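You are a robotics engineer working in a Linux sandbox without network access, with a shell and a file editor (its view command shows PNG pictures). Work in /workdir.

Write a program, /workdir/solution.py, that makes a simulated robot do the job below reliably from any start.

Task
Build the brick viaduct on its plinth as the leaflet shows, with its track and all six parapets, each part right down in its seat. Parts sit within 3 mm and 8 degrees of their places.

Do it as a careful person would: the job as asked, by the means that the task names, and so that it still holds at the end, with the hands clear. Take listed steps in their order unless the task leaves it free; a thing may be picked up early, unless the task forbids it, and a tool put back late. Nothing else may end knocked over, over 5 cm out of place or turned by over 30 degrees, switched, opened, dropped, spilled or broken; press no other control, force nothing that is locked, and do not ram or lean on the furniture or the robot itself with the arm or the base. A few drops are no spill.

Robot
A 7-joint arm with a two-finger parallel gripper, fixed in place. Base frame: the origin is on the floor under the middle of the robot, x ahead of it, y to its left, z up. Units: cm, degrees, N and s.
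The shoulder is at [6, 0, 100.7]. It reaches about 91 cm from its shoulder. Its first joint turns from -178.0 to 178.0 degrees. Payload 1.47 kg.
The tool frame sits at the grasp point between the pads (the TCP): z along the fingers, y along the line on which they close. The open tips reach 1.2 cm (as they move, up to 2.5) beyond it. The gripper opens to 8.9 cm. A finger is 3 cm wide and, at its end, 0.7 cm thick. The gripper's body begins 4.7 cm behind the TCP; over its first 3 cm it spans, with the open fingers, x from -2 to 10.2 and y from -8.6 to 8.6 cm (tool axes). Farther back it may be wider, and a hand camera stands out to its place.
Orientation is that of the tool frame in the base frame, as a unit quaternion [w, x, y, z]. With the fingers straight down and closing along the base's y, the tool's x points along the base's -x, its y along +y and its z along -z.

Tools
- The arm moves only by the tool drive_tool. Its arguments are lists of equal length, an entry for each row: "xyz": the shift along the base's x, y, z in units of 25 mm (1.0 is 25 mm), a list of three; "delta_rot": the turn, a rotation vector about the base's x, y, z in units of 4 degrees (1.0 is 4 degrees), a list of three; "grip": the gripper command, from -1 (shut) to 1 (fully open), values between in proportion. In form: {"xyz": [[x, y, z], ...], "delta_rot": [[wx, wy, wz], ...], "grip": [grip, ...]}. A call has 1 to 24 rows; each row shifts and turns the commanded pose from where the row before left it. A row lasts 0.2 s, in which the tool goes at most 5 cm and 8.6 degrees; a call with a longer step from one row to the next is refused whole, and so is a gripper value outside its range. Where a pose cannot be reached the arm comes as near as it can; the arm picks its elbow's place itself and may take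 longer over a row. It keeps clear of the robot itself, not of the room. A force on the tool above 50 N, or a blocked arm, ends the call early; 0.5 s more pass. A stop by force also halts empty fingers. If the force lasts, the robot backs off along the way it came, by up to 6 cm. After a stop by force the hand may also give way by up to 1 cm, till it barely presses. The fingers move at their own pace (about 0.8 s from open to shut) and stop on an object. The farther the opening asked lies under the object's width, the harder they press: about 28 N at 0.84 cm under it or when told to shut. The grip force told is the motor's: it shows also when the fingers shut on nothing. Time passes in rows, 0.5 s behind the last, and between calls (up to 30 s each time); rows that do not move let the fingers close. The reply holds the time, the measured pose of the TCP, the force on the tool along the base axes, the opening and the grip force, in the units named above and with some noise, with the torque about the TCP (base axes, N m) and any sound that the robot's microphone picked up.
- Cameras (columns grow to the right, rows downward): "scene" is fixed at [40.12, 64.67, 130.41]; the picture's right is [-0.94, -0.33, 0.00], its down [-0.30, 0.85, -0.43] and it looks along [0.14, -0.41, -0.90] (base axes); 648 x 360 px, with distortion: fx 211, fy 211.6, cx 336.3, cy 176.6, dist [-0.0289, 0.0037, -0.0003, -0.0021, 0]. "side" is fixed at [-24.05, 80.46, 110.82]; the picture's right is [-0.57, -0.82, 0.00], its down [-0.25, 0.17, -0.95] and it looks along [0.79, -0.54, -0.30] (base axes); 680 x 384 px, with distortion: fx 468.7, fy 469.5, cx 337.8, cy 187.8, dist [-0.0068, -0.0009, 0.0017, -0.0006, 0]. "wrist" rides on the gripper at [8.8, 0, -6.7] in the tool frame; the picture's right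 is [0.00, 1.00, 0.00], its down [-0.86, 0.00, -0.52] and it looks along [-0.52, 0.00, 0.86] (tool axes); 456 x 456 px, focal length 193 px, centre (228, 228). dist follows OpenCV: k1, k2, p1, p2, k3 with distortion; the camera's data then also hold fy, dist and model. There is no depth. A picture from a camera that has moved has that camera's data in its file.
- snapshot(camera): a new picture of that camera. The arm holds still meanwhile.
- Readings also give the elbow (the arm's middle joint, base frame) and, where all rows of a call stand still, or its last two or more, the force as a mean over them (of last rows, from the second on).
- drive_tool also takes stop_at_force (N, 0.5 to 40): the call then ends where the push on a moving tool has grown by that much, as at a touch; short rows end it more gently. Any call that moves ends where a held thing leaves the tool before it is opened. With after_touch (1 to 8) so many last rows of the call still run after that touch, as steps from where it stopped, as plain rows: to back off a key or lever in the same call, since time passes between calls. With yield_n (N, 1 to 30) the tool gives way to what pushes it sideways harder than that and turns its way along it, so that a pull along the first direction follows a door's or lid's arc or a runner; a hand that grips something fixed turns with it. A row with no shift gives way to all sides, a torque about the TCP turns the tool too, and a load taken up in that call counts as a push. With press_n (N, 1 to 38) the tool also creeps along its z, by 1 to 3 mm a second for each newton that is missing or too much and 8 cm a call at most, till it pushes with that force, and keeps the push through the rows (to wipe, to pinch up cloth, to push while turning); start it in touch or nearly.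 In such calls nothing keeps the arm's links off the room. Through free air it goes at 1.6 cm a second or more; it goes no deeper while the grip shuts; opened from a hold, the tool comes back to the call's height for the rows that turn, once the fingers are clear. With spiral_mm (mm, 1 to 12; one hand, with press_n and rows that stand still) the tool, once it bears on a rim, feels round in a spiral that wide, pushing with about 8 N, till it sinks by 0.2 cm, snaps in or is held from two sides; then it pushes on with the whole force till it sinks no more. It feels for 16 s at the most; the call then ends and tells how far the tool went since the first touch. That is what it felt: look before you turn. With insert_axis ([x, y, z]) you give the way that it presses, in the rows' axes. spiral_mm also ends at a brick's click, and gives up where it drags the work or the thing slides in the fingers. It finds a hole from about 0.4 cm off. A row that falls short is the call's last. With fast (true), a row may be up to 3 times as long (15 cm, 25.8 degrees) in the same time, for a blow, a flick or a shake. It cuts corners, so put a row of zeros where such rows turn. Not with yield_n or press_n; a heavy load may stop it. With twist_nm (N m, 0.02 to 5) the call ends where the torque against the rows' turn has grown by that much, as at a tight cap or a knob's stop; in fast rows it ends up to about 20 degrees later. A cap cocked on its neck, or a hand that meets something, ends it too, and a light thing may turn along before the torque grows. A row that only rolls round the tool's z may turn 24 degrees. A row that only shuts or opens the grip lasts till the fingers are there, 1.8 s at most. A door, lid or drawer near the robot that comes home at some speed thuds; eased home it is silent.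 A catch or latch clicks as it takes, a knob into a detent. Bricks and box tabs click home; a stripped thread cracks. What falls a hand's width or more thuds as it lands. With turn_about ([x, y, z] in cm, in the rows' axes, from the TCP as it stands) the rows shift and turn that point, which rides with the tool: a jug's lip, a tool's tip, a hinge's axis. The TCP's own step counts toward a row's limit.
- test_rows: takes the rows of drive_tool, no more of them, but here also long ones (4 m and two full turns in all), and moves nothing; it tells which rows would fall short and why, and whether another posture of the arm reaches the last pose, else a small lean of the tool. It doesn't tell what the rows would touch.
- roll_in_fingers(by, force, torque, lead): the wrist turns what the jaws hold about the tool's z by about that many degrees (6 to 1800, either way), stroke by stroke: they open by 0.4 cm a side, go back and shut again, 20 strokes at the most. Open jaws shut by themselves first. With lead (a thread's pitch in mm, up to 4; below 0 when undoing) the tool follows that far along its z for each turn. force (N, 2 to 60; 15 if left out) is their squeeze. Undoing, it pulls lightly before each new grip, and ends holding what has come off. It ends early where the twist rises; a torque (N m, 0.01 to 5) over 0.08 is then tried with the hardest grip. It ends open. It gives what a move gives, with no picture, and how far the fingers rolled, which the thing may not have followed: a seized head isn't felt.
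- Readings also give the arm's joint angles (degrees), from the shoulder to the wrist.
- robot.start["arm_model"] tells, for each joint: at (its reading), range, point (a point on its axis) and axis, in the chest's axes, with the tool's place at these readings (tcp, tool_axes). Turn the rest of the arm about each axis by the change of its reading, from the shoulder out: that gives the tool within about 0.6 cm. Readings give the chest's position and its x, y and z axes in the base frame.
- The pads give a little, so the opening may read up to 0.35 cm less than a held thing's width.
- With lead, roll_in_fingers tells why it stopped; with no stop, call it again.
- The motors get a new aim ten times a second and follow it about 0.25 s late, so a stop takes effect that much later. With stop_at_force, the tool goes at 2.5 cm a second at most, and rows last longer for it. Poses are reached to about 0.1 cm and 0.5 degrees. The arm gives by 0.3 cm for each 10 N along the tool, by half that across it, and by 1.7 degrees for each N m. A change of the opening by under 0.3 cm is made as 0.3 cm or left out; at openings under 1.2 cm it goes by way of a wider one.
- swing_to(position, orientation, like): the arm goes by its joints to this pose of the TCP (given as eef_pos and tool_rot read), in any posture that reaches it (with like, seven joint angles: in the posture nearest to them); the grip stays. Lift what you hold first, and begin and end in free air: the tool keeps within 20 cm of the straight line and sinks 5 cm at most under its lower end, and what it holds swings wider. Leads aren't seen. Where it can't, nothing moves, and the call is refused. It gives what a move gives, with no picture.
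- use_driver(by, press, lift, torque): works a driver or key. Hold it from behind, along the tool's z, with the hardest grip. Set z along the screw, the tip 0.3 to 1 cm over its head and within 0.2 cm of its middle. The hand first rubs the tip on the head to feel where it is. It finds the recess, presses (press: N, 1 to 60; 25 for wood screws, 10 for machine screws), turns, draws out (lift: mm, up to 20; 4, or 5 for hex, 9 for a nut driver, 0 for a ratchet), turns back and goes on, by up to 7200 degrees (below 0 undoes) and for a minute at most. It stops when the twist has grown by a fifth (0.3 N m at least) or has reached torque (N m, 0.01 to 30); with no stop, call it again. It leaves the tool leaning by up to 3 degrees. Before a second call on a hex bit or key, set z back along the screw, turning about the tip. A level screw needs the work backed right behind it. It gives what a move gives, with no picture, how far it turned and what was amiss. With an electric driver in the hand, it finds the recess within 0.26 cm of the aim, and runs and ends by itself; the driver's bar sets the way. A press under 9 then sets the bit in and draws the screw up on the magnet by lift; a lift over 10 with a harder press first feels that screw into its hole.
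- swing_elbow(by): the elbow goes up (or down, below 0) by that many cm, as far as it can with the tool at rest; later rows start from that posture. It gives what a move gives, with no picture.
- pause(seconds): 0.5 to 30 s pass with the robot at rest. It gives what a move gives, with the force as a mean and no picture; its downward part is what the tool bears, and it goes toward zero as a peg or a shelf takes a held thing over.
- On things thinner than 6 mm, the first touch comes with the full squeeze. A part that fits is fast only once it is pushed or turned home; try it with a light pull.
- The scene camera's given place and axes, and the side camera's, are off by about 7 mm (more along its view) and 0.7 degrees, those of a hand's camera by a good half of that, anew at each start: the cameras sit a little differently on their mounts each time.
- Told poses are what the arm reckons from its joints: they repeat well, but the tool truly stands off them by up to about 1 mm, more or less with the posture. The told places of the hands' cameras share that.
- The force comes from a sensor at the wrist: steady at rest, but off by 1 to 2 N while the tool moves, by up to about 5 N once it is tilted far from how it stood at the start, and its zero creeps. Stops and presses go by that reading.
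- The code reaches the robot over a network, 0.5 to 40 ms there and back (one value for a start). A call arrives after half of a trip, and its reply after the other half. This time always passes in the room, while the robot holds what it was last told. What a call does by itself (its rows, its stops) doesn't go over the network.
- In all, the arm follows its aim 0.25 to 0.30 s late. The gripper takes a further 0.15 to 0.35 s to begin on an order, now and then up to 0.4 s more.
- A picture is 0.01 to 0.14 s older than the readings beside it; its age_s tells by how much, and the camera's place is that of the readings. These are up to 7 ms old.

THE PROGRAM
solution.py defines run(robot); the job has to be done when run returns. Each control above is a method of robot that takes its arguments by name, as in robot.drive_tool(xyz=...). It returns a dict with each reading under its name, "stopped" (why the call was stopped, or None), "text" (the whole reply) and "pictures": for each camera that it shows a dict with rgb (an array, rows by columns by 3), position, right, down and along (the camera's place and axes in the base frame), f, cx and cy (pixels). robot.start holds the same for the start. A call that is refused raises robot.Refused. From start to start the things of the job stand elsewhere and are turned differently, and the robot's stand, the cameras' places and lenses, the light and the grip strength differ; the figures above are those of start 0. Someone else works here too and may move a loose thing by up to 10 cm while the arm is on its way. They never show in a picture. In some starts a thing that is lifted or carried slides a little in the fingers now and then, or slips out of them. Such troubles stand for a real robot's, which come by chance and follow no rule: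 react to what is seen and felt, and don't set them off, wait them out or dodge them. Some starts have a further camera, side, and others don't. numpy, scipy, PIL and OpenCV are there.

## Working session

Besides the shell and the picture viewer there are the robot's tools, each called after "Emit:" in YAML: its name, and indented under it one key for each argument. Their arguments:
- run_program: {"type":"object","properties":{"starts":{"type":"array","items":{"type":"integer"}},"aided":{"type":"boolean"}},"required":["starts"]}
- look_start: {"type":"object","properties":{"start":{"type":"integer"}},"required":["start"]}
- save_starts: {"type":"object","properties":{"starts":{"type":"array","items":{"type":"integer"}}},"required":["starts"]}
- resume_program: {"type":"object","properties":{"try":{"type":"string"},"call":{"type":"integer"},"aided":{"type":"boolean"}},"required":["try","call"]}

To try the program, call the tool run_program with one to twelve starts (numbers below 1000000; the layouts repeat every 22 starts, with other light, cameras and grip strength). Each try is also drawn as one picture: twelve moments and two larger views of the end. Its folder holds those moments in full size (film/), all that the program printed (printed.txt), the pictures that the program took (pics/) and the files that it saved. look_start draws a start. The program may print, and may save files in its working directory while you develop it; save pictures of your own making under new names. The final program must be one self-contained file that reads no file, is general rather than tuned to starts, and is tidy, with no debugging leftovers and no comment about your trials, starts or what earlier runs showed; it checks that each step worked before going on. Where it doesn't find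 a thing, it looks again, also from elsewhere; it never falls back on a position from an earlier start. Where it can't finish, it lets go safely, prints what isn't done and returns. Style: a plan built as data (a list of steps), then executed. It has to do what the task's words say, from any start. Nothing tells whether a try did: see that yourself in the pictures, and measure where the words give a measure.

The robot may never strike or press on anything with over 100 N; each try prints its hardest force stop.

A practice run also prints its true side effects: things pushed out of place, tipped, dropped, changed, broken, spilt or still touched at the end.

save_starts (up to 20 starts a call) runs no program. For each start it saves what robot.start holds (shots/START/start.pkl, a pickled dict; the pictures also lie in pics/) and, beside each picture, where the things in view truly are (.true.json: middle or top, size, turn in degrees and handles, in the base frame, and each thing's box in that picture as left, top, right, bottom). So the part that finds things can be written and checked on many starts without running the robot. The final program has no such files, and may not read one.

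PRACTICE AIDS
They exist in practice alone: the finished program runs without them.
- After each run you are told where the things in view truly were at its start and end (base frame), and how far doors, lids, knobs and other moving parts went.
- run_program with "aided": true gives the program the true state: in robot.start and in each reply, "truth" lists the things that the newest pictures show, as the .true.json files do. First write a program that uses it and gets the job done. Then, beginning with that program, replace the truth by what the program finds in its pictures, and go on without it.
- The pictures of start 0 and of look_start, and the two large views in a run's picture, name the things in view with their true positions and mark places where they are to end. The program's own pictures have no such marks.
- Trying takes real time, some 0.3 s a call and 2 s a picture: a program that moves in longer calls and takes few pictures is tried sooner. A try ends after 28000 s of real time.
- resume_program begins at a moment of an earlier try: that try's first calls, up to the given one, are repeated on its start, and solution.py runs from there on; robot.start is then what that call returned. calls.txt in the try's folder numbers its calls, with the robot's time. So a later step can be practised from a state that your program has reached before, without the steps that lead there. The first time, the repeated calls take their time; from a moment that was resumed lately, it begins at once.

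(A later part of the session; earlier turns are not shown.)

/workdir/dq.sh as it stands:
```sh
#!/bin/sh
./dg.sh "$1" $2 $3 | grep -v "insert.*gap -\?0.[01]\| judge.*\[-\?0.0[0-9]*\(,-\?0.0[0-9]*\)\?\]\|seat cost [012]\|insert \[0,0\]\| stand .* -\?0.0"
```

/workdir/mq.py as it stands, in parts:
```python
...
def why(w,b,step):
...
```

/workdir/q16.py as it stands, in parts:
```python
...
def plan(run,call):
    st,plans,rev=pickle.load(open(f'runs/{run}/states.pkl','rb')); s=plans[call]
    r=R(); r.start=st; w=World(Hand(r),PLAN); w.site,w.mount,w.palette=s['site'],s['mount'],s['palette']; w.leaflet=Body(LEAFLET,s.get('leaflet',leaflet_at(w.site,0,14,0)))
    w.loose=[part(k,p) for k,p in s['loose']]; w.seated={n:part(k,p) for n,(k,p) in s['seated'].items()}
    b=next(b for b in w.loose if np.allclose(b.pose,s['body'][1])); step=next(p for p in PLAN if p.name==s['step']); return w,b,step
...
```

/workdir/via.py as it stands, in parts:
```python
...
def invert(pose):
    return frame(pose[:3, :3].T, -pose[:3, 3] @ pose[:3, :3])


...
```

```bash
cd /workdir && cat exp8.py; cat mq.py; cat q16.py; cat dg.sh
```

```text
"""recovery practice: parts are let fall while lifted or carried"""
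import numpy as np
def main(via,rec,chance,most=7):
    g=np.random.default_rng(int(abs(rec.start['eef_pos'][0]*100+rec.start['eef_pos'][1]*7+rec.start['pictures']['wrist']['rgb'].sum())))
    swing,travel=via.Hand._swing,via.Hand.travel; drops=[]; armed=[False]
    def fall(self,way,k,what):
        if k>18: self.drive(*way[1:k-17],step=3.6); way=way[k-18:]; k=18
        end=min(k+3,len(way)-1)
        rows=[(b[:3,3]-a[:3,3],via.turn_between(a,b)) for a,b in zip(way[:end],way[1:end+1])]+[(np.zeros(3),np.zeros(3))]*3
        wide=min(self.reading['width']+0.8,8.89); grips=[self.order]*k+[wide]*(len(rows)-k)
        self.reading=self.robot.drive_tool(xyz=[list(m/2.5) for m,_ in rows],delta_rot=[list(t/4) for _,t in rows],grip=[2*x/8.89-1 for x in grips])
        self.order=wide; self.aim=self.pose; lost,self.held=self.load,None; drops.append(lost.kind); rec.note('DROP',lost.kind,what)
        raise via.Setback('a %s has left the fingers'%lost.kind,lost)
    def tr(self,goal,obstacles):
        armed[0]=False
        if self.held is not None and len(drops)<most and g.random()<chance.get(self.held.kind,0)*0.75**drops.count(self.held.kind):
            if g.random()<0.5:
                h=g.uniform(2,17); way=[p for p,_ in self.arm.rise(self.aim,self.angles,self.aim[2,3]+h)]; fall(self,way,max(len(way)-3,0),'lift %.0f'%h)
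            armed[0]=True
        return travel(self,goal,obstacles)
    def sw(self,arc):
        if not armed[0] or self.held is None: return swing(self,arc)
        armed[0]=False; way=[self.aim]
        for p,_ in arc: way+=via.between(way[-1],p,3.5)[1:]
        share=g.uniform(0.15,1); fall(self,way,max(int(share*(len(way)-1))-2,0),'swing %.2f'%share)
    via.Hand._swing=sw; via.Hand.travel=tr; via.run(rec)
"""mq.py case... : why a monte carlo case fails"""
from mc import *
np.set_printoptions(suppress=True,precision=2)
def case(name):
    st=pickle.load(open(f'mc/{name}.pkl','rb')); w,b,step=plan(st['run'],st['call']); w.loose.remove(b); b=b.at(st['pose']); w.loose.append(b); return w,b,step
def why(w,b,step):
    P=Planner(w); obs=P.obstacles(b); length=length_of(b)
    print(loc(w,b),'reach %.0f'%P.reach(b.middle),'bearing',(P.bearing(b.pose)@w.site[:3,:3])[:2],len(w.seated),'covered',P.is_under_cover(b),[loc(w,o) for o in w.loose if o is not b and np.linalg.norm(o.middle-b.middle)<12])
    pk=list(itertools.islice(P.picks(b,grasps_of(b,P.bearing(b.pose)),obs),40)); print('  picks',len(pk),[(round(tilt_of(-(b.pose@g.pose)[:3,2])),round(g.width,1),g.square) for g,*_ in pk[:6]])
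    top=b.middle+Z*(b.shape.size@np.abs(up_axis(b)))/2
    aloft=w.is_aloft(b); moves=P.budges(b,obs) if aloft else P.slides(b,obs); print('  moves',[(m@w.site[:3,:3])[:2].round(0).tolist() for m in moves[:8]],len(moves))
    sh=obs if aloft else np.concatenate([obs,w.berth()])
    for side in (0,1.5,-1.5,2.7,-2.7):
        why=Counter(); ok=[]
        for along in (0,.35,-.35):
            for t in P.pushers(top+along*length+side*unit(np.cross(length,Z)),length):
                t=landed(t,b)
                if t is None: why['miss']+=1; continue
                way=[shift(0,0,r)@t@shift(0,0,-STAND_OFF) for r in rises_for(t)]+[t]
                H=solids(hand_boxes(0),way)
                if clearance(H,np.delete(sh,2,0),.1)<=.05: why['hit']+=1
                elif clearance(H,obs[2:3],.1)<=.05: why['leaflet']+=1
                elif P.arm.solve(t) is None: why['reach']+=1
                elif not P.can_sink(sh,t): why['reach2']+=1
                else: ok.append((round(tilt_of(-t[:3,2])),sum(P.can_slide(sh,t,m) for m in moves[:10])))
        print('  side',side,dict(why),ok[:8])
if __name__=='__main__':
    for n in sys.argv[1:]:
        why(*case(n)); print(episode(*case(n),np.random.default_rng(0)))
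"""replay a recorded plan: q16.py run call"""
from q12 import *
def plan(run,call):
    st,plans,rev=pickle.load(open(f'runs/{run}/states.pkl','rb')); s=plans[call]
    r=R(); r.start=st; w=World(Hand(r),PLAN); w.site,w.mount,w.palette=s['site'],s['mount'],s['palette']; w.leaflet=Body(LEAFLET,s.get('leaflet',leaflet_at(w.site,0,14,0)))
    w.loose=[part(k,p) for k,p in s['loose']]; w.seated={n:part(k,p) for n,(k,p) in s['seated'].items()}
    b=next(b for b in w.loose if np.allclose(b.pose,s['body'][1])); step=next(p for p in PLAN if p.name==s['step']); return w,b,step
if __name__=='__main__':
  for c in sys.argv[2:]:
    w,b,step=plan(sys.argv[1],int(c)); P=Planner(w); print(step.name,[loc(w,o) for o in w.loose if np.linalg.norm(o.middle-b.middle)<15])
    print(' ->',show(w,P.choose(b,w.site@step.place,FITS[step.kind].proud)))
#!/bin/sh
# compact diag: dg.sh run [from] [to]
for d in /workdir/runs/$1; do echo "== $d"; awk -v f=${2:-0} -v t=${3:-99999} '$1>=f && $1<=t' $d/diag.txt | grep -v "confirm\| seen \|REFUSED swing\| gauge -\?0.0" | grep -v "hold \[-\?0.0[0-9]*, -\?0.0[0-9]*, -\?0.0[0-9]*\] \[-\?0\.[0-9], -\?0\.[0-9], -\?0\.[0-9]\]" | grep -v "sight \[.*\] 0\.[5-9]" | sed 's/, /,/g; s/  */ /g; s/PLAN [a-z ]* \([a-z]*(\)/P \1/; s/\(\.[0-9]\)[0-9]\([, ]\)\(.*t[0-9]*)\)/\1\2\3/' | cut -c1-125; done
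```

```bash
cd /workdir && ./dq.sh 037_start333 | tail -60
```

```text
 869 1444 !! the fingers missed the parapet
 887 1468 MISSING ['parapet']
 925 1532 P par(0.3,1.30,13.72 y0 t70) drag [-0.0,0.4] t0
 943 1567 P par(0.4,1.53,13.63 y-0 t86) par(-36.00,-2.00,4.39 y60 t90) cost 10.7 w1.7 o2.9 t20>70 sq1
 951 1582 !! the fingers missed the parapet
 962 1596 P par(0.4,1.91,13.62 y7 t100) par(-36.00,5.50,4.39 y-60 t90) cost 10.7 w1.7 o2.9 t22>70 sq1
1034 1704 P par(-36.1,5.59,4.39 y-132 t90) seat cost 7.0 w0.6 o2.4 t58>32 sq1
1076 1774 P par(-0.2,8.77,0.29 y2 t90) drag [0.0,1.5] t0
1116 1851 P par(9.1,4.43,2.71 y7 t72) drag [3.2,3.2] t18
1142 1899 P par(9.3,5.73,0.85 y-1 t180) drag [7.2,1.9] t10
1180 1962 P par(11.9,5.82,0.83 y-0 t42) None
1180 1962 !! the parapet can be neither grasped nor pushed
1196 1987 P par(12.0,5.82,0.84 y-0 t42) None
1196 1987 !! the parapet can be neither grasped nor pushed
1227 2046 P par(-0.2,9.86,0.29 y2 t90) par(-36.00,5.50,4.39 y120 t90) cost 10.6 w1.7 o2.4 t20>70 sq1
1260 2096 P par(-36.0,5.50,4.39 y91 t90) seat cost 7.1 w0.6 o2.4 t58>32 sq1
1302 2167 P par(11.9,5.82,0.84 y-0 t43) None
1302 2167 !! the parapet can be neither grasped nor pushed
1319 2196 P par(12.0,5.82,0.85 y-0 t43) None
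1319 2196 !! the parapet can be neither grasped nor pushed
1336 2229 P par(11.9,5.81,0.85 y-0 t42) None
1336 2229 !! the parapet can be neither grasped nor pushed
1353 2257 P par(11.9,5.83,0.85 y-0 t43) None
1353 2257 !! the parapet can be neither grasped nor pushed
1370 2292 P par(11.9,5.81,0.85 y0 t43) None
1370 2292 !! the parapet can be neither grasped nor pushed
1383 2316 P par(12.0,5.81,0.83 y-0 t43) None
1383 2316 !! the parapet can be neither grasped nor pushed
1400 2354 P par(12.0,5.81,0.87 y-0 t42) None
1400 2354 !! the parapet can be neither grasped nor pushed
1417 2386 P par(11.9,5.80,0.80 y-0 t42) None
1417 2386 !! the parapet can be neither grasped nor pushed
1432 2422 P par(12.0,5.82,0.84 y-0 t43) None
1432 2422 !! the parapet can be neither grasped nor pushed
1445 2448 P par(12.0,5.72,0.98 y-0 t135) drag [-1.2,4.3] t10
1484 2522 P par(12.0,5.77,1.08 y-0 t133) drag [-4.2,4.2] t10
1521 2589 P par(11.9,5.81,0.89 y-0 t41) None
1521 2589 !! the parapet can be neither grasped nor pushed
1538 2618 P par(11.9,5.82,0.92 y-0 t41) None
1538 2618 !! the parapet can be neither grasped nor pushed
1553 2653 P par(11.9,5.76,1.07 y0 t134) drag [-7.8,4.5] t18
1595 2735 P par(11.9,5.67,0.86 y0 t32) drag [3.9,2.2] t10
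1621 2787 P par(12.7,5.78,1.69 y-2 t39) drag [3.9,2.2] t10
1643 2837 P par(11.9,5.78,0.84 y-0 t41) None
1643 2837 !! the parapet can be neither grasped nor pushed
1674 2886 P par(11.9,5.79,0.87 y-0 t40) None
1674 2886 !! the parapet can be neither grasped nor pushed
1686 2907 P par(11.9,5.80,0.86 y-0 t41) None
1686 2907 !! the parapet can be neither grasped nor pushed
1703 2938 P par(11.8,5.77,0.86 y0 t40) None
1703 2938 !! the parapet can be neither grasped nor pushed
1720 2974 P par(11.9,5.79,0.89 y-0 t40) None
1720 2974 !! the parapet can be neither grasped nor pushed
1756 3035 P par(11.9,5.81,0.78 y0 t41) None
1756 3035 !! the parapet can be neither grasped nor pushed
1768 3056 P par(11.9,5.80,0.85 y0 t40) None
1768 3056 !! the parapet can be neither grasped nor pushed
1785 3087 P par(11.9,5.72,0.94 y-0 t134) drag [-37.5,-0.0] t18
1814 3149 P par(5.1,6.09,0.85 y0 t180) drag [13.5,-0.0] t10
1860 3224 !! not done: near right parapet
```

```bash
cd /workdir && ./dq.sh 037_start336 | head -70; ls runs/037_start336
```

```text
== /workdir/runs/037_start336
 50 105 DROP abutment lift 5
 50 105 !! a abutment has left the fingers
 83 151 insert [0,1] gap 0.79 seat [0.02,-0.02]
 107 184 DROP abutment swing 0.17
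 107 184 !! a abutment has left the fingers
 118 200 MISSING ['deck']
 148 245 MISSING ['deck']
 164 264 MISSING ['deck']
 174 278 MISSING ['deck']
 174 278 P abu(-30.4,-12.11,2.00 y-126 t90) seat cost 4.7 w5.2 o7.0 t58>32 sq1
 187 302 hold [-0.15,-0.0,0.18] [0.0,-3.1,0.0] [0.82,0.69,0.78,0.84,0.87,0.68] e[0.03,0.03,0.04] t3
 207 331 DROP pier lift 10
 207 331 !! a pier has left the fingers
 217 349 MISSING ['deck']
 247 388 MISSING ['deck']
 263 407 MISSING ['deck']
 276 435 hold [-0.08,-0.01,0.87] [0.0,0.7,-0.0] [0.75,0.33,0.49,0.64,0.77,0.63] e[-0.05,-0.0,0.19] t0
 283 443 insert [0,1] gap 1.0 seat [0.02,0.01]
 288 448 insert [0,2] gap 0.2 seat [0.04,-0.01]
 307 471 MISSING ['deck']
 307 471 P pie(-35.4,-7.50,2.45 y35 t90) seat cost 6.8 w2.0 o3.8 t70>20 sq1
 329 506 insert [0,1] gap 0.87 seat [-0.02,0.02]
 349 536 sight [-0.13,0.03,0.0] 0.1 
 349 536 !! the arch is not where it was
 363 560 MISSING ['deck']
 393 598 MISSING ['deck']
 409 618 MISSING ['deck']
 484 746 judge dec(-0.0,0.05,12.55 y-0 t0) 0 [-inf] 
 512 786 judge dec(-9.0,0.08,12.55 y-0 t0) 0 [-inf] 
 545 831 judge dec(8.9,0.01,12.55 y-0 t0) 0 [-inf] 
 545 831 !! no deck is in sight
 578 874 MISSING ['deck']
 594 896 MISSING ['deck']
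 600 907 judge dec(8.9,0.01,12.55 y-0 t0) 0 [-inf] 
 600 907 !! no deck is in sight
 632 954 MISSING ['deck']
 650 973 MISSING ['deck']
 655 983 judge dec(8.9,0.01,12.55 y-0 t0) 0 [-inf] 
 655 983 !! no deck is in sight
 687 1029 MISSING ['deck']
 703 1050 MISSING ['deck']
 708 1061 judge dec(8.9,0.01,12.55 y-0 t0) 0 [-inf] 
 708 1061 !! no deck is in sight
 739 1109 MISSING ['deck']
 755 1128 MISSING ['deck']
 794 1190 DROP parapet lift 2
 794 1190 !! a parapet has left the fingers
 804 1205 MISSING ['deck']
 834 1244 MISSING ['deck']
 850 1264 MISSING ['deck']
 971 1450 MISSING ['deck']
 977 1462 judge dec(8.9,0.01,12.55 y-0 t0) 0 [-inf] 
 977 1462 !! no deck is in sight
1008 1510 MISSING ['deck']
1027 1538 MISSING ['deck']
1044 1559 MISSING ['deck']
1050 1572 judge dec(8.9,0.01,12.55 y-0 t0) 0 [-inf] 
1050 1572 !! no deck is in sight
1081 1618 MISSING ['deck']
1100 1648 MISSING ['deck']
1119 1678 MISSING ['deck']
1120 1682 !! not done: right deck,right track,far right parapet,near right parapet
__pycache__
calls.txt
diag.txt
film
film.png
pics
printed.txt
rec.pkl
solution.py
states.pkl
via_used.py
```

```bash
cd /workdir && cat > q29.py <<'E'
from mq import *
w,b,step=plan(sys.argv[1],int(sys.argv[2])); why(w,b,step)
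print(invert(w.site)@b.pose); print(b.shape.size, b.shape.hull, b.shape.boxes)
E
python q29.py 037_start333 1302; ./dq.sh 037_start330 | tail -12;  ./dq.sh 037_start339 | tail -22;  ./dq.sh 037_start340 | tail -22
```

```text
par(11.99,5.82,0.84 y-0 t43) reach 61 bearing [0.59 0.81] 17 covered False []
  picks 0 []
  moves [[-1.0, 4.0], [-4.0, 4.0], [-8.0, 4.0], [2.0, 4.0], [-14.0, 4.0], [-17.0, 5.0], [4.0, 4.0], [-12.0, 3.0]] 40
  side 0 {'hit': 204} []
  side 1.5 {'miss': 126, 'hit': 78} []
  side -1.5 {'miss': 144, 'hit': 57, 'reach': 3} []
  side 2.7 {'miss': 198, 'hit': 6} []
  side -2.7 {'miss': 204} []
[[ 1.    0.   -0.   11.99]
 [-0.    0.73 -0.68  6.4 ]
 [-0.    0.68  0.73  0.22]
 [ 0.    0.    0.    1.  ]]
[8.78 0.58 1.7 ] [[-4.39 -0.29  0.  ]
 [ 4.39  0.29  1.7 ]] [[[-4.   -0.25  0.  ]
  [ 4.    0.25  0.4 ]]

 [[-4.39 -0.29  0.4 ]
  [ 4.39  0.29  1.68]]

 [[-4.39 -0.29  1.68]
  [ 4.39  0.29  1.7 ]]]
1409 2422 MISSING ['parapet']
1409 2422 P arc(26.7,16.92,1.20 y28 t180) None
1409 2422 !! the arch can be neither grasped nor pushed
1420 2443 MISSING ['parapet']
1450 2482 P arc(26.7,16.92,1.20 y28 t180) None
1450 2482 !! the arch can be neither grasped nor pushed
1456 2498 P arc(26.7,16.92,1.20 y28 t180) None
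1456 2498 !! the arch can be neither grasped nor pushed
1467 2513 P arc(26.7,16.94,1.20 y28 t180) None
1467 2513 !! the arch can be neither grasped nor pushed
1496 2552 MISSING ['parapet']
1497 2560 !! not done: right arch,right deck,right track,far right parapet,near right parapet
1038 1679 insert [0,4] gap 1.54 seat [-0.01,0.02]
1042 1683 insert [0,5] gap 1.55 seat [-0.03,0.03]
1046 1686 insert [0,6] gap 1.59 seat [-0.04,0.0]
1050 1690 insert [0,7] gap 1.59 seat [-0.0,0.03]
1054 1694 insert [0,8] gap 1.61 seat [-0.01,0.0]
1058 1697 insert [0,9] gap 1.61 seat [0.03,0.01]
1062 1700 insert [0,10] gap 1.59 seat [-0.01,0.03]
1063 1702 !! the right abutment does not go into its seat
1073 1716 stand abu(-32.9,-2.07,7.25 y120 t0) 0.8
1113 1778 insert [0,1] gap 0.81 seat [0.08,0.04]
1118 1782 insert [0,2] gap 0.6 seat [0.06,0.01]
1123 1787 insert [0,3] gap 0.82 seat [0.07,0.02]
1128 1792 insert [0,4] gap 0.73 seat [0.03,0.01]
1171 1847 P arc(4.2,12.64,2.03 y1 t150) None
1171 1847 !! the arch can be neither grasped nor pushed
1181 1869 P arc(4.2,12.66,2.02 y1 t149) None
1181 1869 !! the arch can be neither grasped nor pushed
1197 1894 P arc(4.2,12.63,2.12 y1 t150) None
1197 1894 !! the arch can be neither grasped nor pushed
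1208 1920 P arc(4.2,12.64,1.97 y1 t150) None
1208 1920 !! the arch can be neither grasped nor pushed
1244 1971 !! not done: right arch,right deck,right track,far right parapet,near right parapet
1094 1806 !! the parapet can be neither grasped nor pushed
1128 1872 P par(-11.4,4.47,2.49 y1 t90) None
1128 1872 !! the parapet can be neither grasped nor pushed
1142 1894 P par(-11.4,4.48,2.49 y2 t90) None
1142 1894 !! the parapet can be neither grasped nor pushed
1189 1971 P par(-11.4,4.53,2.49 y1 t90) None
1189 1971 !! the parapet can be neither grasped nor pushed
1201 1991 P par(-11.4,4.51,2.49 y1 t90) None
1201 1991 !! the parapet can be neither grasped nor pushed
1218 2025 P par(-11.4,4.43,2.49 y1 t90) None
1218 2025 !! the parapet can be neither grasped nor pushed
1232 2052 P par(-11.4,4.46,2.49 y1 t90) None
1232 2052 !! the parapet can be neither grasped nor pushed
1281 2134 P par(-11.4,4.53,2.49 y1 t90) None
1281 2134 !! the parapet can be neither grasped nor pushed
1293 2153 P par(-11.4,4.49,2.49 y1 t90) None
1293 2153 !! the parapet can be neither grasped nor pushed
1320 2203 P par(-11.4,4.49,2.49 y1 t90) None
1320 2203 !! the parapet can be neither grasped nor pushed
1334 2226 P par(-11.4,4.50,2.49 y1 t90) None
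1334 2226 !! the parapet can be neither grasped nor pushed
1372 2284 !! not done: near right parapet
```

```bash
cd /workdir && cat src/b_kit.py src/c_hand.py src/g_world.py
```

```text
# ------------------------------------------------------------------------------------- the kit

BOARD, GRAVEL, BRICK, STONE, TABLE, WOOD, GRASS = range(7)
BOARD_THICKNESS = 1.2
BOARD_X, BOARD_Y = (-43.0, 43.0), (-20.5, 11.5)
TABLE_FRONT = -25.0


def block(x, y, z, material=BRICK):
    """One box; a single number stands for a span from minus to plus that much."""
    spans = [sorted(span) if np.ndim(span) else (-span, span) for span in (x, y, z)]
    return [(np.transpose(spans), material)]


def pair(x, y, z, material=BRICK):
    """A box and its mirror image across y = 0."""
    return block(x, y, z, material) + block(x, np.negative(y), z, material)


def holed(length, width, z, holes, material):
    """A slab with holes, each given as (x of its middle, half length, half width)."""
    blocks, start = [], -length
    for middle, half, wide in holes:
        blocks += block((start, middle - half), width, z, material)
        blocks += pair((middle - half, middle + half), (wide, width), z, material)
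        start = middle + half
    return blocks + block((start, length), width, z, material)


class Shape:
    """A union of boxes, with sample points along its edges and on its skin."""

    def __init__(self, blocks, step=0.4):
        self.boxes = np.array([box for box, _ in blocks], float)
        self.materials = np.array([material for _, material in blocks])
        self.hull = np.array([self.boxes[:, 0].min(0), self.boxes[:, 1].max(0)])
        self.middle, self.size = self.hull.mean(0), self.hull[1] - self.hull[0]
        self.corners, self.face = box_corners(self.boxes).reshape(-1, 3), self.size.prod() / self.size.min()
        self.step, self.edges = step, self._edge_samples(step)
        self.skin, self.fine_skin = self._skin_samples(600), self._skin_samples(6000)

    def material_at(self, points):
        hits = within(self.boxes, points)
        return np.where(hits.any(1), self.materials[hits.argmax(1)], -1)

    def _edge_samples(self, step):
        """Rows of point, direction and the way out of the body."""
        rows = []
        for (low, high), axis in itertools.product(self.boxes, range(3)):
            along, first, second = np.roll(np.eye(3), -axis, 0)
            count = max(1, round((high - low)[axis] / step))
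            share = (np.arange(count)[:, None] + 0.5) / count * along
            points = low + (high - low) * np.vstack([share + c for c in CORNERS if not c[axis]])
            quarters = np.array([first + second, first - second, -first - second, second - first])
            around = np.array([self.material_at(points + 0.004 * q) for q in quarters]).T
            filled = (around >= 0).sum(1)
            seam = (filled == 2) & (np.where(around >= 0, around, GRASS).min(1) < around.max(1))
            out = unit((around < 0) @ quarters)
            rows.append(np.stack([points, 0 * points + along, out], 1)[(filled % 2 == 1) | seam])
        rows = np.concatenate(rows)
        return rows[np.unique(rows[:, :2].round(2).reshape(-1, 6), axis=0, return_index=True)[1]]

    def _skin_samples(self, tries):
        """Points, normals, materials, and the area that each point stands for."""
        sizes = self.boxes[:, 1] - self.boxes[:, 0]
        areas = (sizes.prod(1, keepdims=True) / sizes).ravel()
        box, axis = np.divmod(np.searchsorted(np.cumsum(areas), (np.arange(tries) + 0.5) / tries * areas.sum()), 3)
        share = (np.arange(tries)[:, None] * (0.8191725, 0.6710436, 0.5497005) + 0.5) % 1
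        side = np.arange(tries) % 2
        share[np.arange(tries), axis] = side
        points, normals = self.boxes[box, 0] + share * sizes[box], np.eye(3)[axis] * (2 * side[:, None] - 1)
        outer = self.material_at(points + 0.004 * normals) < 0
        return points[outer], normals[outer], self.materials[box][outer], 2 * areas.sum() / tries


def arch_shape(length=4.14, width=2.0, radius=3.62):
    steps = radius * np.sin(np.radians(np.linspace(0, 65, 7)))
    blocks = holed(length, width, (4.35, 4.8), [(0, 2.0, 1.18)], BRICK) + block(length, width, (steps[-1], 4.35))
    for low, high in zip(steps, steps[1:]):
        for side in (-1, 1):
            blocks += block((side * np.sqrt(radius ** 2 - low ** 2), side * length), width, (low, high))
    shape = Shape(blocks)
    x, y, z = shape.edges[:, 0].T
    stepped = (z > 0.01) & (z < 4.0) & (np.abs(x) < length - 0.01)
    vault = [[(radius * np.cos(a), side * width, radius * np.sin(a)), (-np.sin(a), 0, np.cos(a)),
              unit(np.array([-np.cos(a), side, -np.sin(a)]))]
             for a in np.linspace(0.1, np.pi - 0.1, 26) for side in (-1, 1)]
    shape.edges = np.concatenate([shape.edges[~stepped], vault])
    return shape


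SHAPES = {
    "abutment": Shape(
        block(2.0, 2.45, (0, 6.15)) + block((-2.0, 1.15), 2.45, (6.15, 10.9))
        + pair((1.15, 2.0), (2.1, 2.45), (6.15, 10.9)) + block((-2.0, 0.85), 2.45, (10.9, 11.5), STONE)
        + block((-2.0, 0.85), 1.25, (11.5, 12.0), GRAVEL) + pair((-2.0, 0.85), (0.44, 0.56), (12.0, 12.27), GRAVEL)
        + pair((-2.0, 0.85), (2.0, 2.6), (11.5, 12.88))
        + pair((-2.0, 0.85), (2.0, 2.6), (12.88, 12.9), STONE), 0.5),
    "pier": Shape(
        block(1.0, 2.45, (0, 6.15)) + pair(1.0, (2.08, 2.45), (6.15, 10.9)) + block(0.25, 2.08, (6.15, 10.9)), 0.5),
    "arch": arch_shape(),
    "deck": Shape(
        block(1.95, 1.1, (0, 0.4), STONE) + block(4.46, 2.8, (0.4, 0.8), STONE)
        + block(4.46, 1.3, (0.8, 0.95), STONE)
        + pair(4.46, (1.3, 2.03), (0.8, 1.2), STONE) + pair(4.46, (2.57, 2.8), (0.8, 1.2), STONE)
        + pair((4.0, 4.46), (2.03, 2.57), (0.8, 1.2), STONE) + pair((-4.0, -4.46), (2.03, 2.57), (0.8, 1.2), STONE)),
    "track": Shape(block(6.73, 1.25, (0, 0.57), GRAVEL) + pair(6.73, (0.44, 0.56), (0.57, 0.76), GRAVEL)),
    "parapet": Shape(
        block(4.0, 0.25, (0, 0.4)) + block(4.39, 0.29, (0.4, 1.68)) + block(4.39, 0.29, (1.68, 1.7), STONE), 0.3),
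}

SOCKETS = [(-14.5, 2.02, 2.46), (-4.5, 1.02, 2.46), (4.5, 1.02, 2.46), (14.5, 2.02, 2.46)]
LAWN = Shape(holed(17.8, 5.0, (1.4, 2.2), SOCKETS, GRASS), 0.6)
PLINTH = Shape(holed(17.8, 5.0, (1.4, 2.2), SOCKETS, GRASS) + block(18.0, 5.2, (0, 1.4)), 0.6)
RACK = Shape(holed(10.8, 0.8, (0, 0.7), [(-5.9, 4.05, 0.3), (5.9, 4.05, 0.3)], WOOD))
STAND = Shape(block(0.4, 1.8, (0, 0.7), WOOD))
BOARD_TILES = Shape([tile for xs in itertools.pairwise(np.linspace(*BOARD_X, 9))
                     for ys in itertools.pairwise(np.linspace(*BOARD_Y, 4))
                     for tile in block(xs, ys, (-0.01, 0), BOARD)], 5)
LEAFLET = Shape(block(22, (0, 12), (0, 34)), 5)


class Body:
    """A shape at a pose."""

    def __init__(self, shape, pose, kind=None):
        self.shape, self.pose, self.kind = shape, pose, kind

    def at(self, pose):
        return Body(self.shape, pose, self.kind)

    @property
    def middle(self):
        return apply(self.pose, self.shape.middle)

    @property
    def bottom(self):
        return apply(self.pose, self.shape.corners)[:, 2].min()

    def hull(self):
        return solids(self.shape.hull[None], self.pose)

    def solids(self):
        return solids(self.shape.boxes, self.pose)

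    def ways_round(self):
        """The poses in which a part looks and fits the same."""
        return [self] if self.kind == "abutment" else [self, self.at(self.pose @ spin(Z, 180))]

    def distance(self, other):
        """How far the same corner of two poses lies apart at most."""
        corners = box_corners(self.shape.hull)
        return np.linalg.norm(apply(self.pose, corners) - apply(other.pose, corners), axis=1).max()

    def offset(self, other):
        """The distance to the other pose, whichever way round that fits better."""
        return min(map(self.distance, other.ways_round()))


def part(kind, pose):
    return Body(SHAPES[kind], pose, kind)


def fixtures(site):
    """What is fast to the board: the parapet racks, the track stands and the plinth."""
    return ([Body(RACK, site @ shift(31.5, y, 0)) for y in (-9, -13, -17)]
            + [Body(STAND, site @ shift(x, -15.5, 0)) for x in (-12.5, -4.5, 4.5, 12.5)] + [Body(PLINTH, site)])


# ------------------------------------------------------------------------------------ the hand

OPEN = 8.89
CAMERA_MOUNT = frame(np.array([(0, 1, 0), (-0.8557, 0, -0.5174), (-0.5174, 0, 0.8557)]).T, (8.66, 0, -6.76))


def tip_reach(opening):
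    """How far the finger tips stand beyond the TCP; the linkage swings them out as they shut."""
    return np.sqrt(5.5 ** 2 - (opening / 2 - 0.9) ** 2) - 3.0


def finger_boxes(opening, shut=None):
    """The fingers and their links, or the room they sweep between two openings."""
    shut = opening if shut is None else shut
    inner, outer, tip, root = shut / 2, opening / 2, tip_reach(shut), tip_reach(opening)
    knuckle = 5.6 + 0.49 * opening - 0.0125 * opening ** 2
    blocks = (pair(1.5, (inner, outer + 0.78), (root - 1.0, tip))
              + pair(1.5, (inner, outer + 1.15), (root - 3.0, tip - 1.0))
              + pair(1.6, (inner, outer + 2.6), (root - 4.4, root - 3.0))
              + pair(1.6, (0, outer + 3.7), (root - 5.4, root - 4.4))
              + pair(1.2, (0, knuckle), (-8.6, root - 5.4)))
    return np.array([box for box, _ in blocks])


PALM_BOXES = np.array([box for box, _ in
                       block(2.6, 5.3, (-7.7, -4.7)) + block(3.9, 5.4, (-15, -7.7))
                       + block((0, 10.3), 1.6, (-5.8, -4.7)) + block((0, 11.3), 1.6, (-12.5, -5.8))
                       + block((-5.6, 0), 2.2, (-12.7, -8.1))
                       + block(4.8, 6.5, (-30, -15))])


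@functools.cache
def hand_boxes(opening, shut=None):
    return np.concatenate([finger_boxes(opening, shut), PALM_BOXES])


# ---------------------------------------------------------------------------- what stands where

SURROUNDINGS = np.array([box for box, _ in block(BOARD_X, BOARD_Y, (-5, 0)) + block(90, (TABLE_FRONT, 70), (-9, -BOARD_THICKNESS))])
UNSEEN = np.array([box for box, _ in block((-62, -17), (-24, 18), (0, 13)) + block((17, 62), (-24, 18), (0, 9))
                   + block(18, 5.2, (0, 2.2)) + block(18, (-18, -13), (0, 1.5))])
VIADUCT_ROOM = np.array([box for box, _ in block(20, 7, (3, 40))])


class World:
    """The site, the loose parts and the seated ones, as the hand camera has seen them."""

    def __init__(self, hand, plan):
        self.hand, self.plan = hand, plan
        self.site, self.mount, self.palette, self.leaflet = None, CAMERA_MOUNT, None, None
        self.loose, self.fresh, self.seated = [], [], {}
        self.doubted, self.belied = set(), set()

    def fixed(self):
        return fixtures(self.site) + list(self.seated.values())

    def missing(self):
        kinds = [step.kind for step in self.plan]
        for body in self.loose + list(self.seated.values()) + [self.hand.held] * (self.hand.held is not None):
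            kinds.remove(body.kind)
        return kinds

    def open_steps(self):
        """The steps that are not done and have all that they rest on."""
        return [step for step in self.plan
                if step.name not in self.seated and all(name in self.seated for name in step.rests_on)]

    def top_steps(self, gone=()):
        """The steps that are done and that nothing rests on, but for parts that may be gone."""
        done = [step for step in self.plan if step.name in self.seated]
        bearing = [name for step in done if step.name not in gone for name in step.rests_on]
        return [step for step in done if step.name not in bearing]

    def is_at_viaduct(self, body):
        return clearance(body.hull(), solids(VIADUCT_ROOM, self.site)) < 0

    def is_aloft(self, body):
        return body.bottom > self.site[2, 3] + 6

    def obstacles(self, without=()):
        if self.leaflet is None:
            return np.concatenate([solids(SURROUNDINGS, self.site), solids(UNSEEN, self.site),
                                   solids(LEAFLET.boxes, leaflet_at(self.site, 0, 14, 0))])
        return np.concatenate([solids(SURROUNDINGS, self.site), self.leaflet.solids()]
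                              + [body.solids() for body in self.fixed()]
                              + [body.hull() for body in self.loose if body not in without])

    def berth(self):
        """The seated parts with a margin round and over them, for a hand that may stray or sink."""
        return np.concatenate([np.empty((0, 5, 3))] + [
            solids(body.shape.boxes + [(-0.1, -0.1, -0.1), (0.1, 0.1, 0.6)], body.pose) for body in self.seated.values()])

    def views_of(self, target, distance, bearings, slant=27):
        """Pictures of a place from these bearings in the site, each that many degrees from overhead."""
        views, obstacles = [], self.obstacles()
        self.hand.spread(OPEN, obstacles)
        for bearing in bearings:
            direction = self.site[:3, :3] @ apply(spin(Z, bearing) @ spin(Y, slant), Z)
            pose = self.hand.viewpoint(target, target + distance * direction, obstacles)
            if pose is not None:
                self.hand.travel(pose, obstacles)
                views.append(self.hand.look(self.mount))
        return views

    def views_at(self, x, y, distance, bearings):
        return self.views_of(apply(self.site, np.array([x, y, 1.0])), distance, bearings)

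    def locate(self, turn):
        """Finds the plinth: roughly from the room's cameras, then from the hand, all round if need be."""
        pictures = self.hand.robot.start["pictures"]
        guesses = [spot_plinth([fixed_view(pictures[name])], (40, 0), 75, range(65, 92, 3), 1.25)[0]
                   for name in ("scene", "side") if name in pictures]
        guesses += [spin(Z, bearing) @ shift(58, 0, guesses[0][2, 3]) @ spin(Z, -90) for bearing in (0, 45, -45)]
        for self.site in guesses:
            views = self.views_at(0, 0, 34, np.add((-90, 180, 0), turn))
            if len(views) < 2:
                continue
            site, match = spot_plinth(views, self.site[:2, 3], 32, self.site[2, 3] + np.arange(-8, 6, 1.0), 0.6)
            if match > 0.5:
                self.site, self.mount, support = calibrate(site, views)
                if support > 0.4:
                    return views
        raise Setback("the plinth is not to be seen")

    def feel_board(self):
        """Touches the board with the shut fingers, which tells its height better than pictures do."""
        self.hand.grip(0)
        above = self.site @ shift(3, -9.5, 2.5 + tip_reach(0)) @ spin(Z, -90) @ spin(X, 180)
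        self.hand.travel(above if self.hand.arm.solve(above) is not None else above @ spin(Z, 90), self.obstacles())
        rise = self.hand.feel(solids(SURROUNDINGS, self.site), beyond=0.8)
        self.hand.nudge(0, 0, 3)
        return self.site[2, 3] + (rise if abs(rise) < 0.6 else 0)

    def tour(self, turn):
        """Pictures of all the ground on and round the board."""
        all_round = (-90, -20, 50, 130, 200)
        stops = [((36, -5), all_round), ((0, -8), (-90, 90)), ((0, 12), (0, 180)), ((-36, -5), all_round)]
        return [view for (x, y), bearings in stops for view in self.views_at(x, y, 29, np.add(bearings, turn))]

    def explore(self, turn):
        """Finds the board, sets the hand camera by it and finds the parts."""
        views = self.locate(turn)
        height = self.feel_board()
        views += self.tour(turn)
        self.site, self.mount, _ = calibrate(self.site, views, height)
        self.palette = palette_of(self.site, views)
        self.leaflet = Body(LEAFLET, spot_leaflet(self.site, views, self.palette))
        self.review(views, AREA)

    def survey(self, turn):
        """Looks over the whole table anew."""
        self.review(self.tour(turn), AREA)

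    def look_over(self, turn):
        """Looks at the viaduct from all sides."""
        views = []
        for x, bearings in ((-9, (-100, 180, 100)), (0, (90, -90)), (9, (-80, 0, 80))):
            views += self.views_of(apply(self.site, np.array([x, 0, 12.0])), 19, np.add(bearings, turn), slant=35)
        self.review(views, AREA)

    def check_seated(self, views):
        """Notes, from the top down, the seated parts that the pictures plainly do not bear out."""
        for kind in reversed(SHAPES):
            bodies = {step.name: self.seated[step.name] for step in self.top_steps(self.belied) if step.kind == kind}
            if bodies:
                evidence = Evidence(self, views, [body for body in self.fixed() + self.loose if body not in bodies.values()])
                evidence.known += bodies.values()
                self.belied |= {name for name, body in bodies.items() if evidence.belies(body)}
        self.doubted |= self.belied

    def trace_belied(self, views, area):
        """Looks for the belied parts; one that turns up out of its seat counts as loose."""
        belied = {step.name: self.seated[step.name] for step in reversed(self.plan) if step.name in self.belied}
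        evidence = Evidence(self, views, [body for body in self.fixed() if body not in belied.values()])
        for body in self.loose:
            evidence.explain(body)
        found = evidence.find([body.kind for body in belied.values()], area, list(belied.values()))
        for name, seated in list(belied.items()):
            if same := [body for body in found if body.kind == seated.kind and body.offset(seated) < 0.5]:
                found.remove(same[0])
                self.belied.remove(name)
        for name, seated in belied.items():
            if name in self.belied and (strays := [body for body in found if body.kind == seated.kind]):
                found.remove(strays[0])
                self.unseat(name)
                self.loose.append(strays[0])

    def trust(self, name):
        """A part that stands at the right height bears out all that it rests on."""
        self.doubted.discard(name)
        self.belied.discard(name)
        for below in next(step.rests_on for step in self.plan if step.name == name):
            self.trust(below)

    def unseat(self, name):
        """Takes a part off the list of the seated ones; whatever rests on it counts as loose."""
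        self.doubted.discard(name)
        self.belied.discard(name)
        for step in self.plan:
            if name in step.rests_on and step.name in self.seated:
                self.loose.append(self.unseat(step.name))
        return self.seated.pop(name, None)

    def review(self, views, area, suspect=None):
        """Checks the parts against the pictures and looks in the area for those that are gone."""
        evidence = Evidence(self, views, self.fixed())
        before, self.loose = sorted(self.loose, key=lambda body: -body.shape.size.prod()), []
        for body in before:
            if body is not suspect and not evidence.belies(body):
                evidence.explain(body)
                self.loose.append(body)
        self.loose += filter(None, [evidence.confirm(body) for body in before if body not in self.loose])
        seats = [part(step.kind, self.site @ step.place) for step in self.open_steps()]
        self.loose += evidence.find(self.missing(), area, seats)
        self.check_seated(views)
        if self.belied:
            self.trace_belied(views, area)

    def inspect(self, body, turn=0):
        """Looks closely where a part should be; returns it as now seen, or None if it is not there."""
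        x, y, _ = apply(invert(self.site), body.middle)
        fall = body.bottom - self.site[2, 3] - Ground(self.site, self.fixed()).height_at(x, y)
        target = body.middle - Z * fall * (body not in self.loose)
        views = self.views_of(target, 18 + body.shape.size.max() / 3, np.add((-170, -80, 10, 100), turn), slant=32)
        if views:
            self.review(views, np.clip([(x - 16, y - 16), (x + 16, y + 16)], *AREA), body)
        self.fresh = [other for other in self.loose if other.kind == body.kind and np.linalg.norm(other.middle - target) < 3]
        return min(self.fresh, key=lambda other: np.linalg.norm(other.middle - target), default=None)
```

```bash
cd /workdir && ./dq.sh 037_start333 0 1120 | head -80
```

```text
== /workdir/runs/037_start333
 50 113 DROP abutment lift 4
 50 113 !! a abutment has left the fingers
 95 187 P abu(-53.9,-14.92,1.40 y120 t90) seat cost 6.1 w3.1 o5.0 t70>20 sq1
 157 290 DROP pier lift 4
 157 290 !! a pier has left the fingers
 196 352 sight [0.03,0.02,-0.0] 0.14 
 196 352 !! the arch is not where it was
 340 594 DROP deck swing 0.21
 340 594 !! a deck has left the fingers
 387 663 DROP track swing 0.58
 387 663 !! a track has left the fingers
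 413 707 P tra(-8.5,-15.50,1.09 y0 t0) seat cost 3.8 w2.5 o4.3 t10>10 sq1
 454 769 P tra(0.4,-8.58,0.38 y3 t180) drag [-1.1,-1.1] t0
 477 811 P tra(-0.4,-9.46,0.38 y3 t180) tra(-36.00,5.50,6.73 y-0 t90) cost 9.0 w2.5 o3.2 t44>46 sq1
 490 832 hold [-0.32,0.04,0.34] [-0.0,0.2,0.1] [1.08,0.65,1.12,0.95,0.73,0.84] e[-0.0,-0.05,-0.43] t180
 493 844 DROP track swing 0.58
 493 844 !! a track has left the fingers
 523 892 P tra(-8.1,9.23,0.38 y2 t0) drag [-1.3,0.7] t0
 547 932 P tra(-9.1,9.84,0.38 y2 t0) drag [-24.0,-0.0] t0
 571 972 P tra(-30.0,10.47,0.38 y2 t0) seat cost 3.0 w2.5 o4.3 t0>0 sq1
 592 1002 insert [1,0] gap 0.84 seat [0.06,0.08]
 597 1008 insert [2,0] gap 0.2 seat [0.06,0.08]
 670 1121 DROP parapet lift 12
 670 1121 !! a parapet has left the fingers
 719 1201 DROP parapet swing 0.86
 719 1201 !! a parapet has left the fingers
 758 1266 rub 0.3
 792 1321 insert [0,1] gap 0.38 seat [0.08,0.1]
 797 1326 insert [0,2] gap 0.37 seat [0.0,0.15]
 813 1349 P par(44.9,-15.69,-0.35 y67 t0) seat cost 3.8 w0.6 o2.4 t20>20 sq1
 840 1394 P par(-0.6,15.13,-0.35 y1 t0) par(-36.00,5.50,0.85 y90 t0) cost 5.1 w0.9 o1.6 t15>15 sq0
 847 1406 !! the fingers missed the parapet
 863 1432 P par(-0.7,15.16,-0.35 y0 t0) par(-36.00,5.50,0.85 y120 t0) cost 6.5 w0.9 o1.6 t15>15 sq0
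 866 1440 sight [0.02,0.03,0.0] 0.44 
 869 1444 !! the fingers missed the parapet
 887 1468 MISSING ['parapet']
 925 1532 P par(0.3,1.30,13.72 y0 t70) drag [-0.0,0.4] t0
 943 1567 P par(0.4,1.53,13.63 y-0 t86) par(-36.00,-2.00,4.39 y60 t90) cost 10.7 w1.7 o2.9 t20>70 sq1
 951 1582 !! the fingers missed the parapet
 962 1596 P par(0.4,1.91,13.62 y7 t100) par(-36.00,5.50,4.39 y-60 t90) cost 10.7 w1.7 o2.9 t22>70 sq1
1034 1704 P par(-36.1,5.59,4.39 y-132 t90) seat cost 7.0 w0.6 o2.4 t58>32 sq1
1076 1774 P par(-0.2,8.77,0.29 y2 t90) drag [0.0,1.5] t0
1116 1851 P par(9.1,4.43,2.71 y7 t72) drag [3.2,3.2] t18
```

```bash
cd /workdir && ./dq.sh 037_start340 0 1100 | tail -40; python q29.py 037_start340 1128 | head -9; python q29.py 037_start339 1171 | head -12;  python q29.py 037_start330 1456 | head -12
```

```text
 373 602 P dec(-29.5,-7.96,0.60 y123 t180) dec(-36.00,-9.50,4.46 y-150 t90) cost 5.6 w5.6 o7.4 t20>70 sq1
 402 648 P dec(-35.9,-9.50,4.46 y-173 t90) dec(-36.00,-9.50,0.60 y-90 t0) cost 5.1 w5.6 o7.4 t46>44 sq1
 445 711 hold [-0.07,-0.02,0.41] [0.1,0.1,0.0] [0.94,1.05,1.01,0.86,0.81] e[0.08,-0.04,-0.06] t0
 508 799 insert [1,0] gap 0.78 seat [0.02,0.01]
 537 846 hold [0.11,0.0,0.02] [-0.0,-0.2,-0.1] [0.84,0.66,0.73,0.8,0.76] e[0.0,-0.01,0.12] t0
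 665 1053 DROP parapet swing 0.28
 665 1053 !! a parapet has left the fingers
 688 1092 P par(29.1,-5.17,0.29 y-4 t90) par(-36.00,-9.50,4.39 y-150 t90) cost 7.8 w1.7 o3.5 t20>70 sq1
 722 1147 P par(-36.0,-9.45,4.39 y79 t90) par(-36.00,-9.50,4.39 y-26 t90) cost 11.3 w0.6 o2.4 t0>0 sq1
 749 1190 P par(-36.0,-9.44,4.39 y40 t90) seat cost 6.9 w0.6 o2.4 t58>32 sq1
 759 1210 DROP parapet swing 0.40
 759 1210 !! a parapet has left the fingers
 842 1335 P par(-11.4,4.52,2.49 y1 t90) None
 842 1335 !! the parapet can be neither grasped nor pushed
 859 1367 P par(-11.4,4.54,2.49 y2 t90) None
 859 1367 !! the parapet can be neither grasped nor pushed
 875 1396 P par(-11.4,4.57,2.49 y1 t90) None
 875 1396 !! the parapet can be neither grasped nor pushed
 899 1446 P par(-11.4,4.41,2.49 y1 t90) None
 899 1446 !! the parapet can be neither grasped nor pushed
 924 1487 P par(-11.4,4.55,2.49 y1 t90) None
 924 1487 !! the parapet can be neither grasped nor pushed
 952 1540 P par(-11.3,4.55,2.49 y1 t90) None
 952 1540 !! the parapet can be neither grasped nor pushed
 966 1570 P par(-11.4,4.49,2.49 y1 t90) None
 966 1570 !! the parapet can be neither grasped nor pushed
1000 1640 P par(-11.3,4.49,2.49 y1 t90) None
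1000 1640 !! the parapet can be neither grasped nor pushed
1016 1667 P par(-11.4,4.56,2.49 y1 t90) None
1016 1667 !! the parapet can be neither grasped nor pushed
1032 1694 P par(-11.4,4.54,2.49 y1 t90) None
1032 1694 !! the parapet can be neither grasped nor pushed
1048 1724 P par(-11.4,4.47,2.49 y1 t90) None
1048 1724 !! the parapet can be neither grasped nor pushed
1064 1748 P par(-11.4,4.48,2.49 y1 t90) None
1064 1748 !! the parapet can be neither grasped nor pushed
1081 1785 P par(-11.4,4.46,2.49 y1 t90) None
1081 1785 !! the parapet can be neither grasped nor pushed
1094 1806 P par(-11.4,4.49,2.49 y1 t90) None
1094 1806 !! the parapet can be neither grasped nor pushed
par(-11.40,4.47,2.49 y1 t90) reach 60 bearing [-0.02  1.  ] 17 covered False []
  picks 0 []
  moves [[-15.0, 0.0], [2.0, 6.0], [-2.0, 6.0], [5.0, 5.0], [-5.0, 5.0], [-21.0, 0.0], [-18.0, 0.0], [-14.0, 4.0]] 40
  side 0 {'hit': 195, 'reach': 7, 'leaflet': 2} []
  side 1.5 {'miss': 102, 'hit': 102} []
  side -1.5 {'miss': 102, 'hit': 84, 'reach': 9, 'leaflet': 9} []
  side 2.7 {'miss': 198, 'hit': 6} []
  side -2.7 {'miss': 198, 'hit': 6} []
[[  1.    -0.    -0.02 -11.39]
arc(4.23,12.64,2.03 y1 t150) reach 66 bearing [0.29 0.96] 13 covered False []
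  picks 0 []
  moves [] 0
  side 0 {'miss': 130, 'reach2': 4, 'leaflet': 23, 'hit': 18, 'reach': 1} [(0, 0), (0, 0), (10, 0), (10, 0), (10, 0), (10, 0), (18, 0), (18, 0)]
  side 1.5 {'miss': 134, 'leaflet': 11, 'hit': 24} [(0, 0), (0, 0), (10, 0), (10, 0), (10, 0), (10, 0), (10, 0), (10, 0)]
  side -1.5 {'miss': 136, 'leaflet': 43, 'hit': 11, 'reach': 1} [(10, 0), (10, 0), (18, 0), (18, 0), (27, 0), (27, 0), (10, 0), (10, 0)]
  side 2.7 {'miss': 194, 'leaflet': 3, 'hit': 5} [(10, 0), (10, 0)]
  side -2.7 {'miss': 198, 'leaflet': 6} []
[[ 1.    0.01 -0.    4.24]
 [ 0.01 -0.86 -0.5  13.85]
 [-0.01  0.5  -0.86  4.1 ]
 [ 0.    0.    0.    1.  ]]
arc(26.74,16.92,1.20 y28 t180) reach 88 bearing [0.48 0.88] 13 covered False []
  picks 0 []
  moves [[0.0, -19.0], [-6.0, -23.0], [10.0, -17.0], [5.0, -19.0], [-7.0, -26.0], [0.0, -30.0], [-8.0, -29.0], [0.0, -33.0]] 40
  side 0 {'miss': 136, 'reach': 34, 'leaflet': 34} []
  side 1.5 {'miss': 136, 'reach': 50, 'leaflet': 18} []
  side -1.5 {'miss': 136, 'leaflet': 56, 'reach': 12} []
  side 2.7 {'miss': 172, 'reach': 24, 'leaflet': 8} []
  side -2.7 {'miss': 172, 'leaflet': 32} []
[[ 0.88  0.48 -0.   26.74]
 [ 0.48 -0.88  0.   16.91]
 [ 0.   -0.   -1.    3.6 ]
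 [ 0.    0.    0.    1.  ]]
```

```bash
cd /workdir && cat q27.py; cat mc.py; for r in runs/03[0-6]_* ; do printf "%s: " $r; grep -h "left the fingers" $r/printed.txt | sed 's/ has left the fingers//; s/the //' | tr '\n' ' '; echo; done | grep -v ": $" | head -60
```

```text
from q12 import *
import rr,glob,os,re
for d in sorted(glob.glob('runs/'+sys.argv[1])):
    if not os.path.exists(d+'/states.pkl'): continue
    L=open(d+'/diag.txt').read().split('\n')
    drops={l.split()[0] for l in L if 'DROP' in l}
    ev=[(int(l.split()[0]),l.split('the ')[1].split()[0],i) for i,l in enumerate(L) if 'has left the fingers' in l and '!!' in l and l.split()[0] not in drops]
    if not ev: print(d[5:],'-'); continue
    st,log=rr.load(d[5:]); _,plans,_=pickle.load(open(d+'/states.pkl','rb')); site=plans[min(plans)]['site']
    out=[]
    for c,k,i in ev:
        pl=next(l for l in L[i::-1] if 'PLAN' in l); m=re.search(r'\((-?[\d.]+), ?(-?[\d.]+), ?(-?[\d.]+)',pl)
        n,kk,o=log[c]; p=apply(invert(site),np.array(o['eef_pos']))
        out.append('%s %s from(%.0f,%.0f,%.0f) at(%.0f,%.0f,%.0f)'%(k[:3],n[:2],*map(float,m.groups()),*p))
    print(d[5:],'; '.join(out))
"""monte carlo of slips: mc.py seed n [kinds]"""
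from q16 import *
import glob,os
def settle(b,obs,rng):
    def drop(pose):
        p=shift(0,0,0)@pose; s=solids(b.shape.boxes,p)
        for k in range(60):
            if clearance(s,obs,0.01)>=0.003: break
            p=shift(0,0,0.3)@p; s=solids(b.shape.boxes,p)
        return shift(0,0,-free_fall(s,obs,40))@p
    h=lambda p:apply(p,b.shape.middle)[2]
    p=drop(b.pose); sc=12
    for i in range(160):
        ax=unit(rng.normal(size=3)*(1,1,0.2)); m=apply(p,b.shape.middle); k=sc*rng.random()
        q=drop(shift(*(rng.normal(size=2)*0.02*k),0)@about(m,spin(ax,k))@p)
        if h(q)<h(p)-1e-3: p=q
        elif i%20==19: sc*=0.7
    r=b.at(p); l=levelled(r,r.bottom)
    if r.distance(l)<0.2: r=l.at(drop(shift(0,0,0.3)@l.pose))
    return r
def episode(w,b,step,rng):
    P=Planner(w); out=[]; seat=w.site@step.place
    for i in range(9):
        w.hand.aim=w.hand.pose
        t=P.choose(b,seat,FITS[step.kind].proud); out.append(show(w,t))
        if t is None: return False,out
        if isinstance(t,Transfer) and t.seats: return True,out
        o=t.body; w.loose.remove(o)
        if isinstance(t,Transfer): n=o.at(t.goal)
        else:
            P.tried.append(t)
            if isinstance(t,Push): return True,out
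            n=settle(o.at(shift(t.move+0.3*Z)@o.pose),w.obstacles(),rng)
        w.loose.append(n)
        if o is b: b=n
    return False,out
if __name__=='__main__':
    rng=np.random.default_rng(int(sys.argv[1])); runs=[os.path.basename(d) for d in sorted(glob.glob('runs/03[5-9]_*'))]
    kinds=sys.argv[3].split(',') if len(sys.argv)>3 else list(SHAPES); S={r:pickle.load(open(f'runs/{r}/states.pkl','rb'))[1] for r in runs}
    t0=time.time(); n=0; os.makedirs('mc',exist_ok=True)
    while time.time()-t0<float(sys.argv[2]):
        run=rng.choice(runs); call=int(rng.choice(list(S[run])))
        if S[run][call]['body'][0] not in kinds or (run=='035_start321' and call>700): continue
        w,b,step=plan(run,call)
        if b.kind!=step.kind: continue
        seat=w.site@step.place; share=0 if rng.random()<0.55 else rng.random(); at=b.middle+share*(seat[:3,3]-b.middle)+rng.normal(size=3)*(3,3,0)
        area=(b.shape.size.prod()/b.shape.size)**1.5; ax=rng.choice(3,p=area/area.sum())
        R_=spin(Z,rng.normal()*35 if rng.random()<0.6 else rng.random()*360)@frame(b.pose[:3,:3]); u=R_[:3,ax]*rng.choice([-1,1]); R_=aligning(u,Z)@R_
        w.loose.remove(b); c=b.at(shift(at[0],at[1],w.site[2,3]+25)@R_@shift(-b.shape.middle))
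        x,y,_=apply(invert(w.site),c.middle)
        if y<TABLE_FRONT+0.5: continue
        obs=np.delete(w.obstacles(),2,0); c=settle(c,obs,rng)
        if c.bottom<w.site[2,3]-2 or clearance(c.hull(),w.leaflet.solids())<0: continue
        if any(clearance(c.solids(),o.hull())<0.05 and o.shape.size@np.abs(up_axis(o))>4 for o in w.loose): continue
        w.loose.append(c); n+=1; t1=time.time(); st=dict(run=run,call=call,pose=c.pose)
        ok,out=episode(w,c,step,rng); name=f'mc/{sys.argv[1]}_{n}.pkl'
        if not ok: pickle.dump(st,open(name,'wb'))
        print('OK ' if ok else 'BAD',name,run[4:],call,len(out),'%.0fs'%(time.time()-t1),loc(w,c),'' if ok else out[-3:],flush=True)
runs/030_start202: deck 
runs/030_start203: pier parapet 
runs/030_start204: parapet 
runs/031_start122: track parapet parapet 
runs/031_start17: track parapet parapet 
runs/031_start201: track parapet parapet 
runs/031_start6: track track parapet parapet 
runs/032_start122: parapet parapet parapet parapet 
runs/032_start17: abutment abutment parapet parapet parapet 
runs/032_start201: parapet parapet parapet 
runs/032_start6: parapet parapet parapet 
runs/033_start122: parapet parapet parapet 
runs/033_start17: pier parapet parapet parapet 
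runs/033_start201: parapet parapet parapet 
runs/033_start6: parapet parapet parapet 
runs/034_start122: parapet parapet 
runs/034_start17: parapet parapet parapet parapet parapet parapet 
runs/034_start201: parapet parapet parapet parapet 
runs/034_start6: track parapet parapet parapet 
runs/035_start313: arch parapet parapet 
runs/035_start317: abutment 
runs/035_start321: pier deck parapet parapet 
runs/035_start322: deck track track track 
runs/036_start300: parapet 
runs/036_start301: parapet 
runs/036_start302: abutment parapet parapet 
runs/036_start303: deck 
runs/036_start306: arch arch 
runs/036_start308: track parapet parapet 
```

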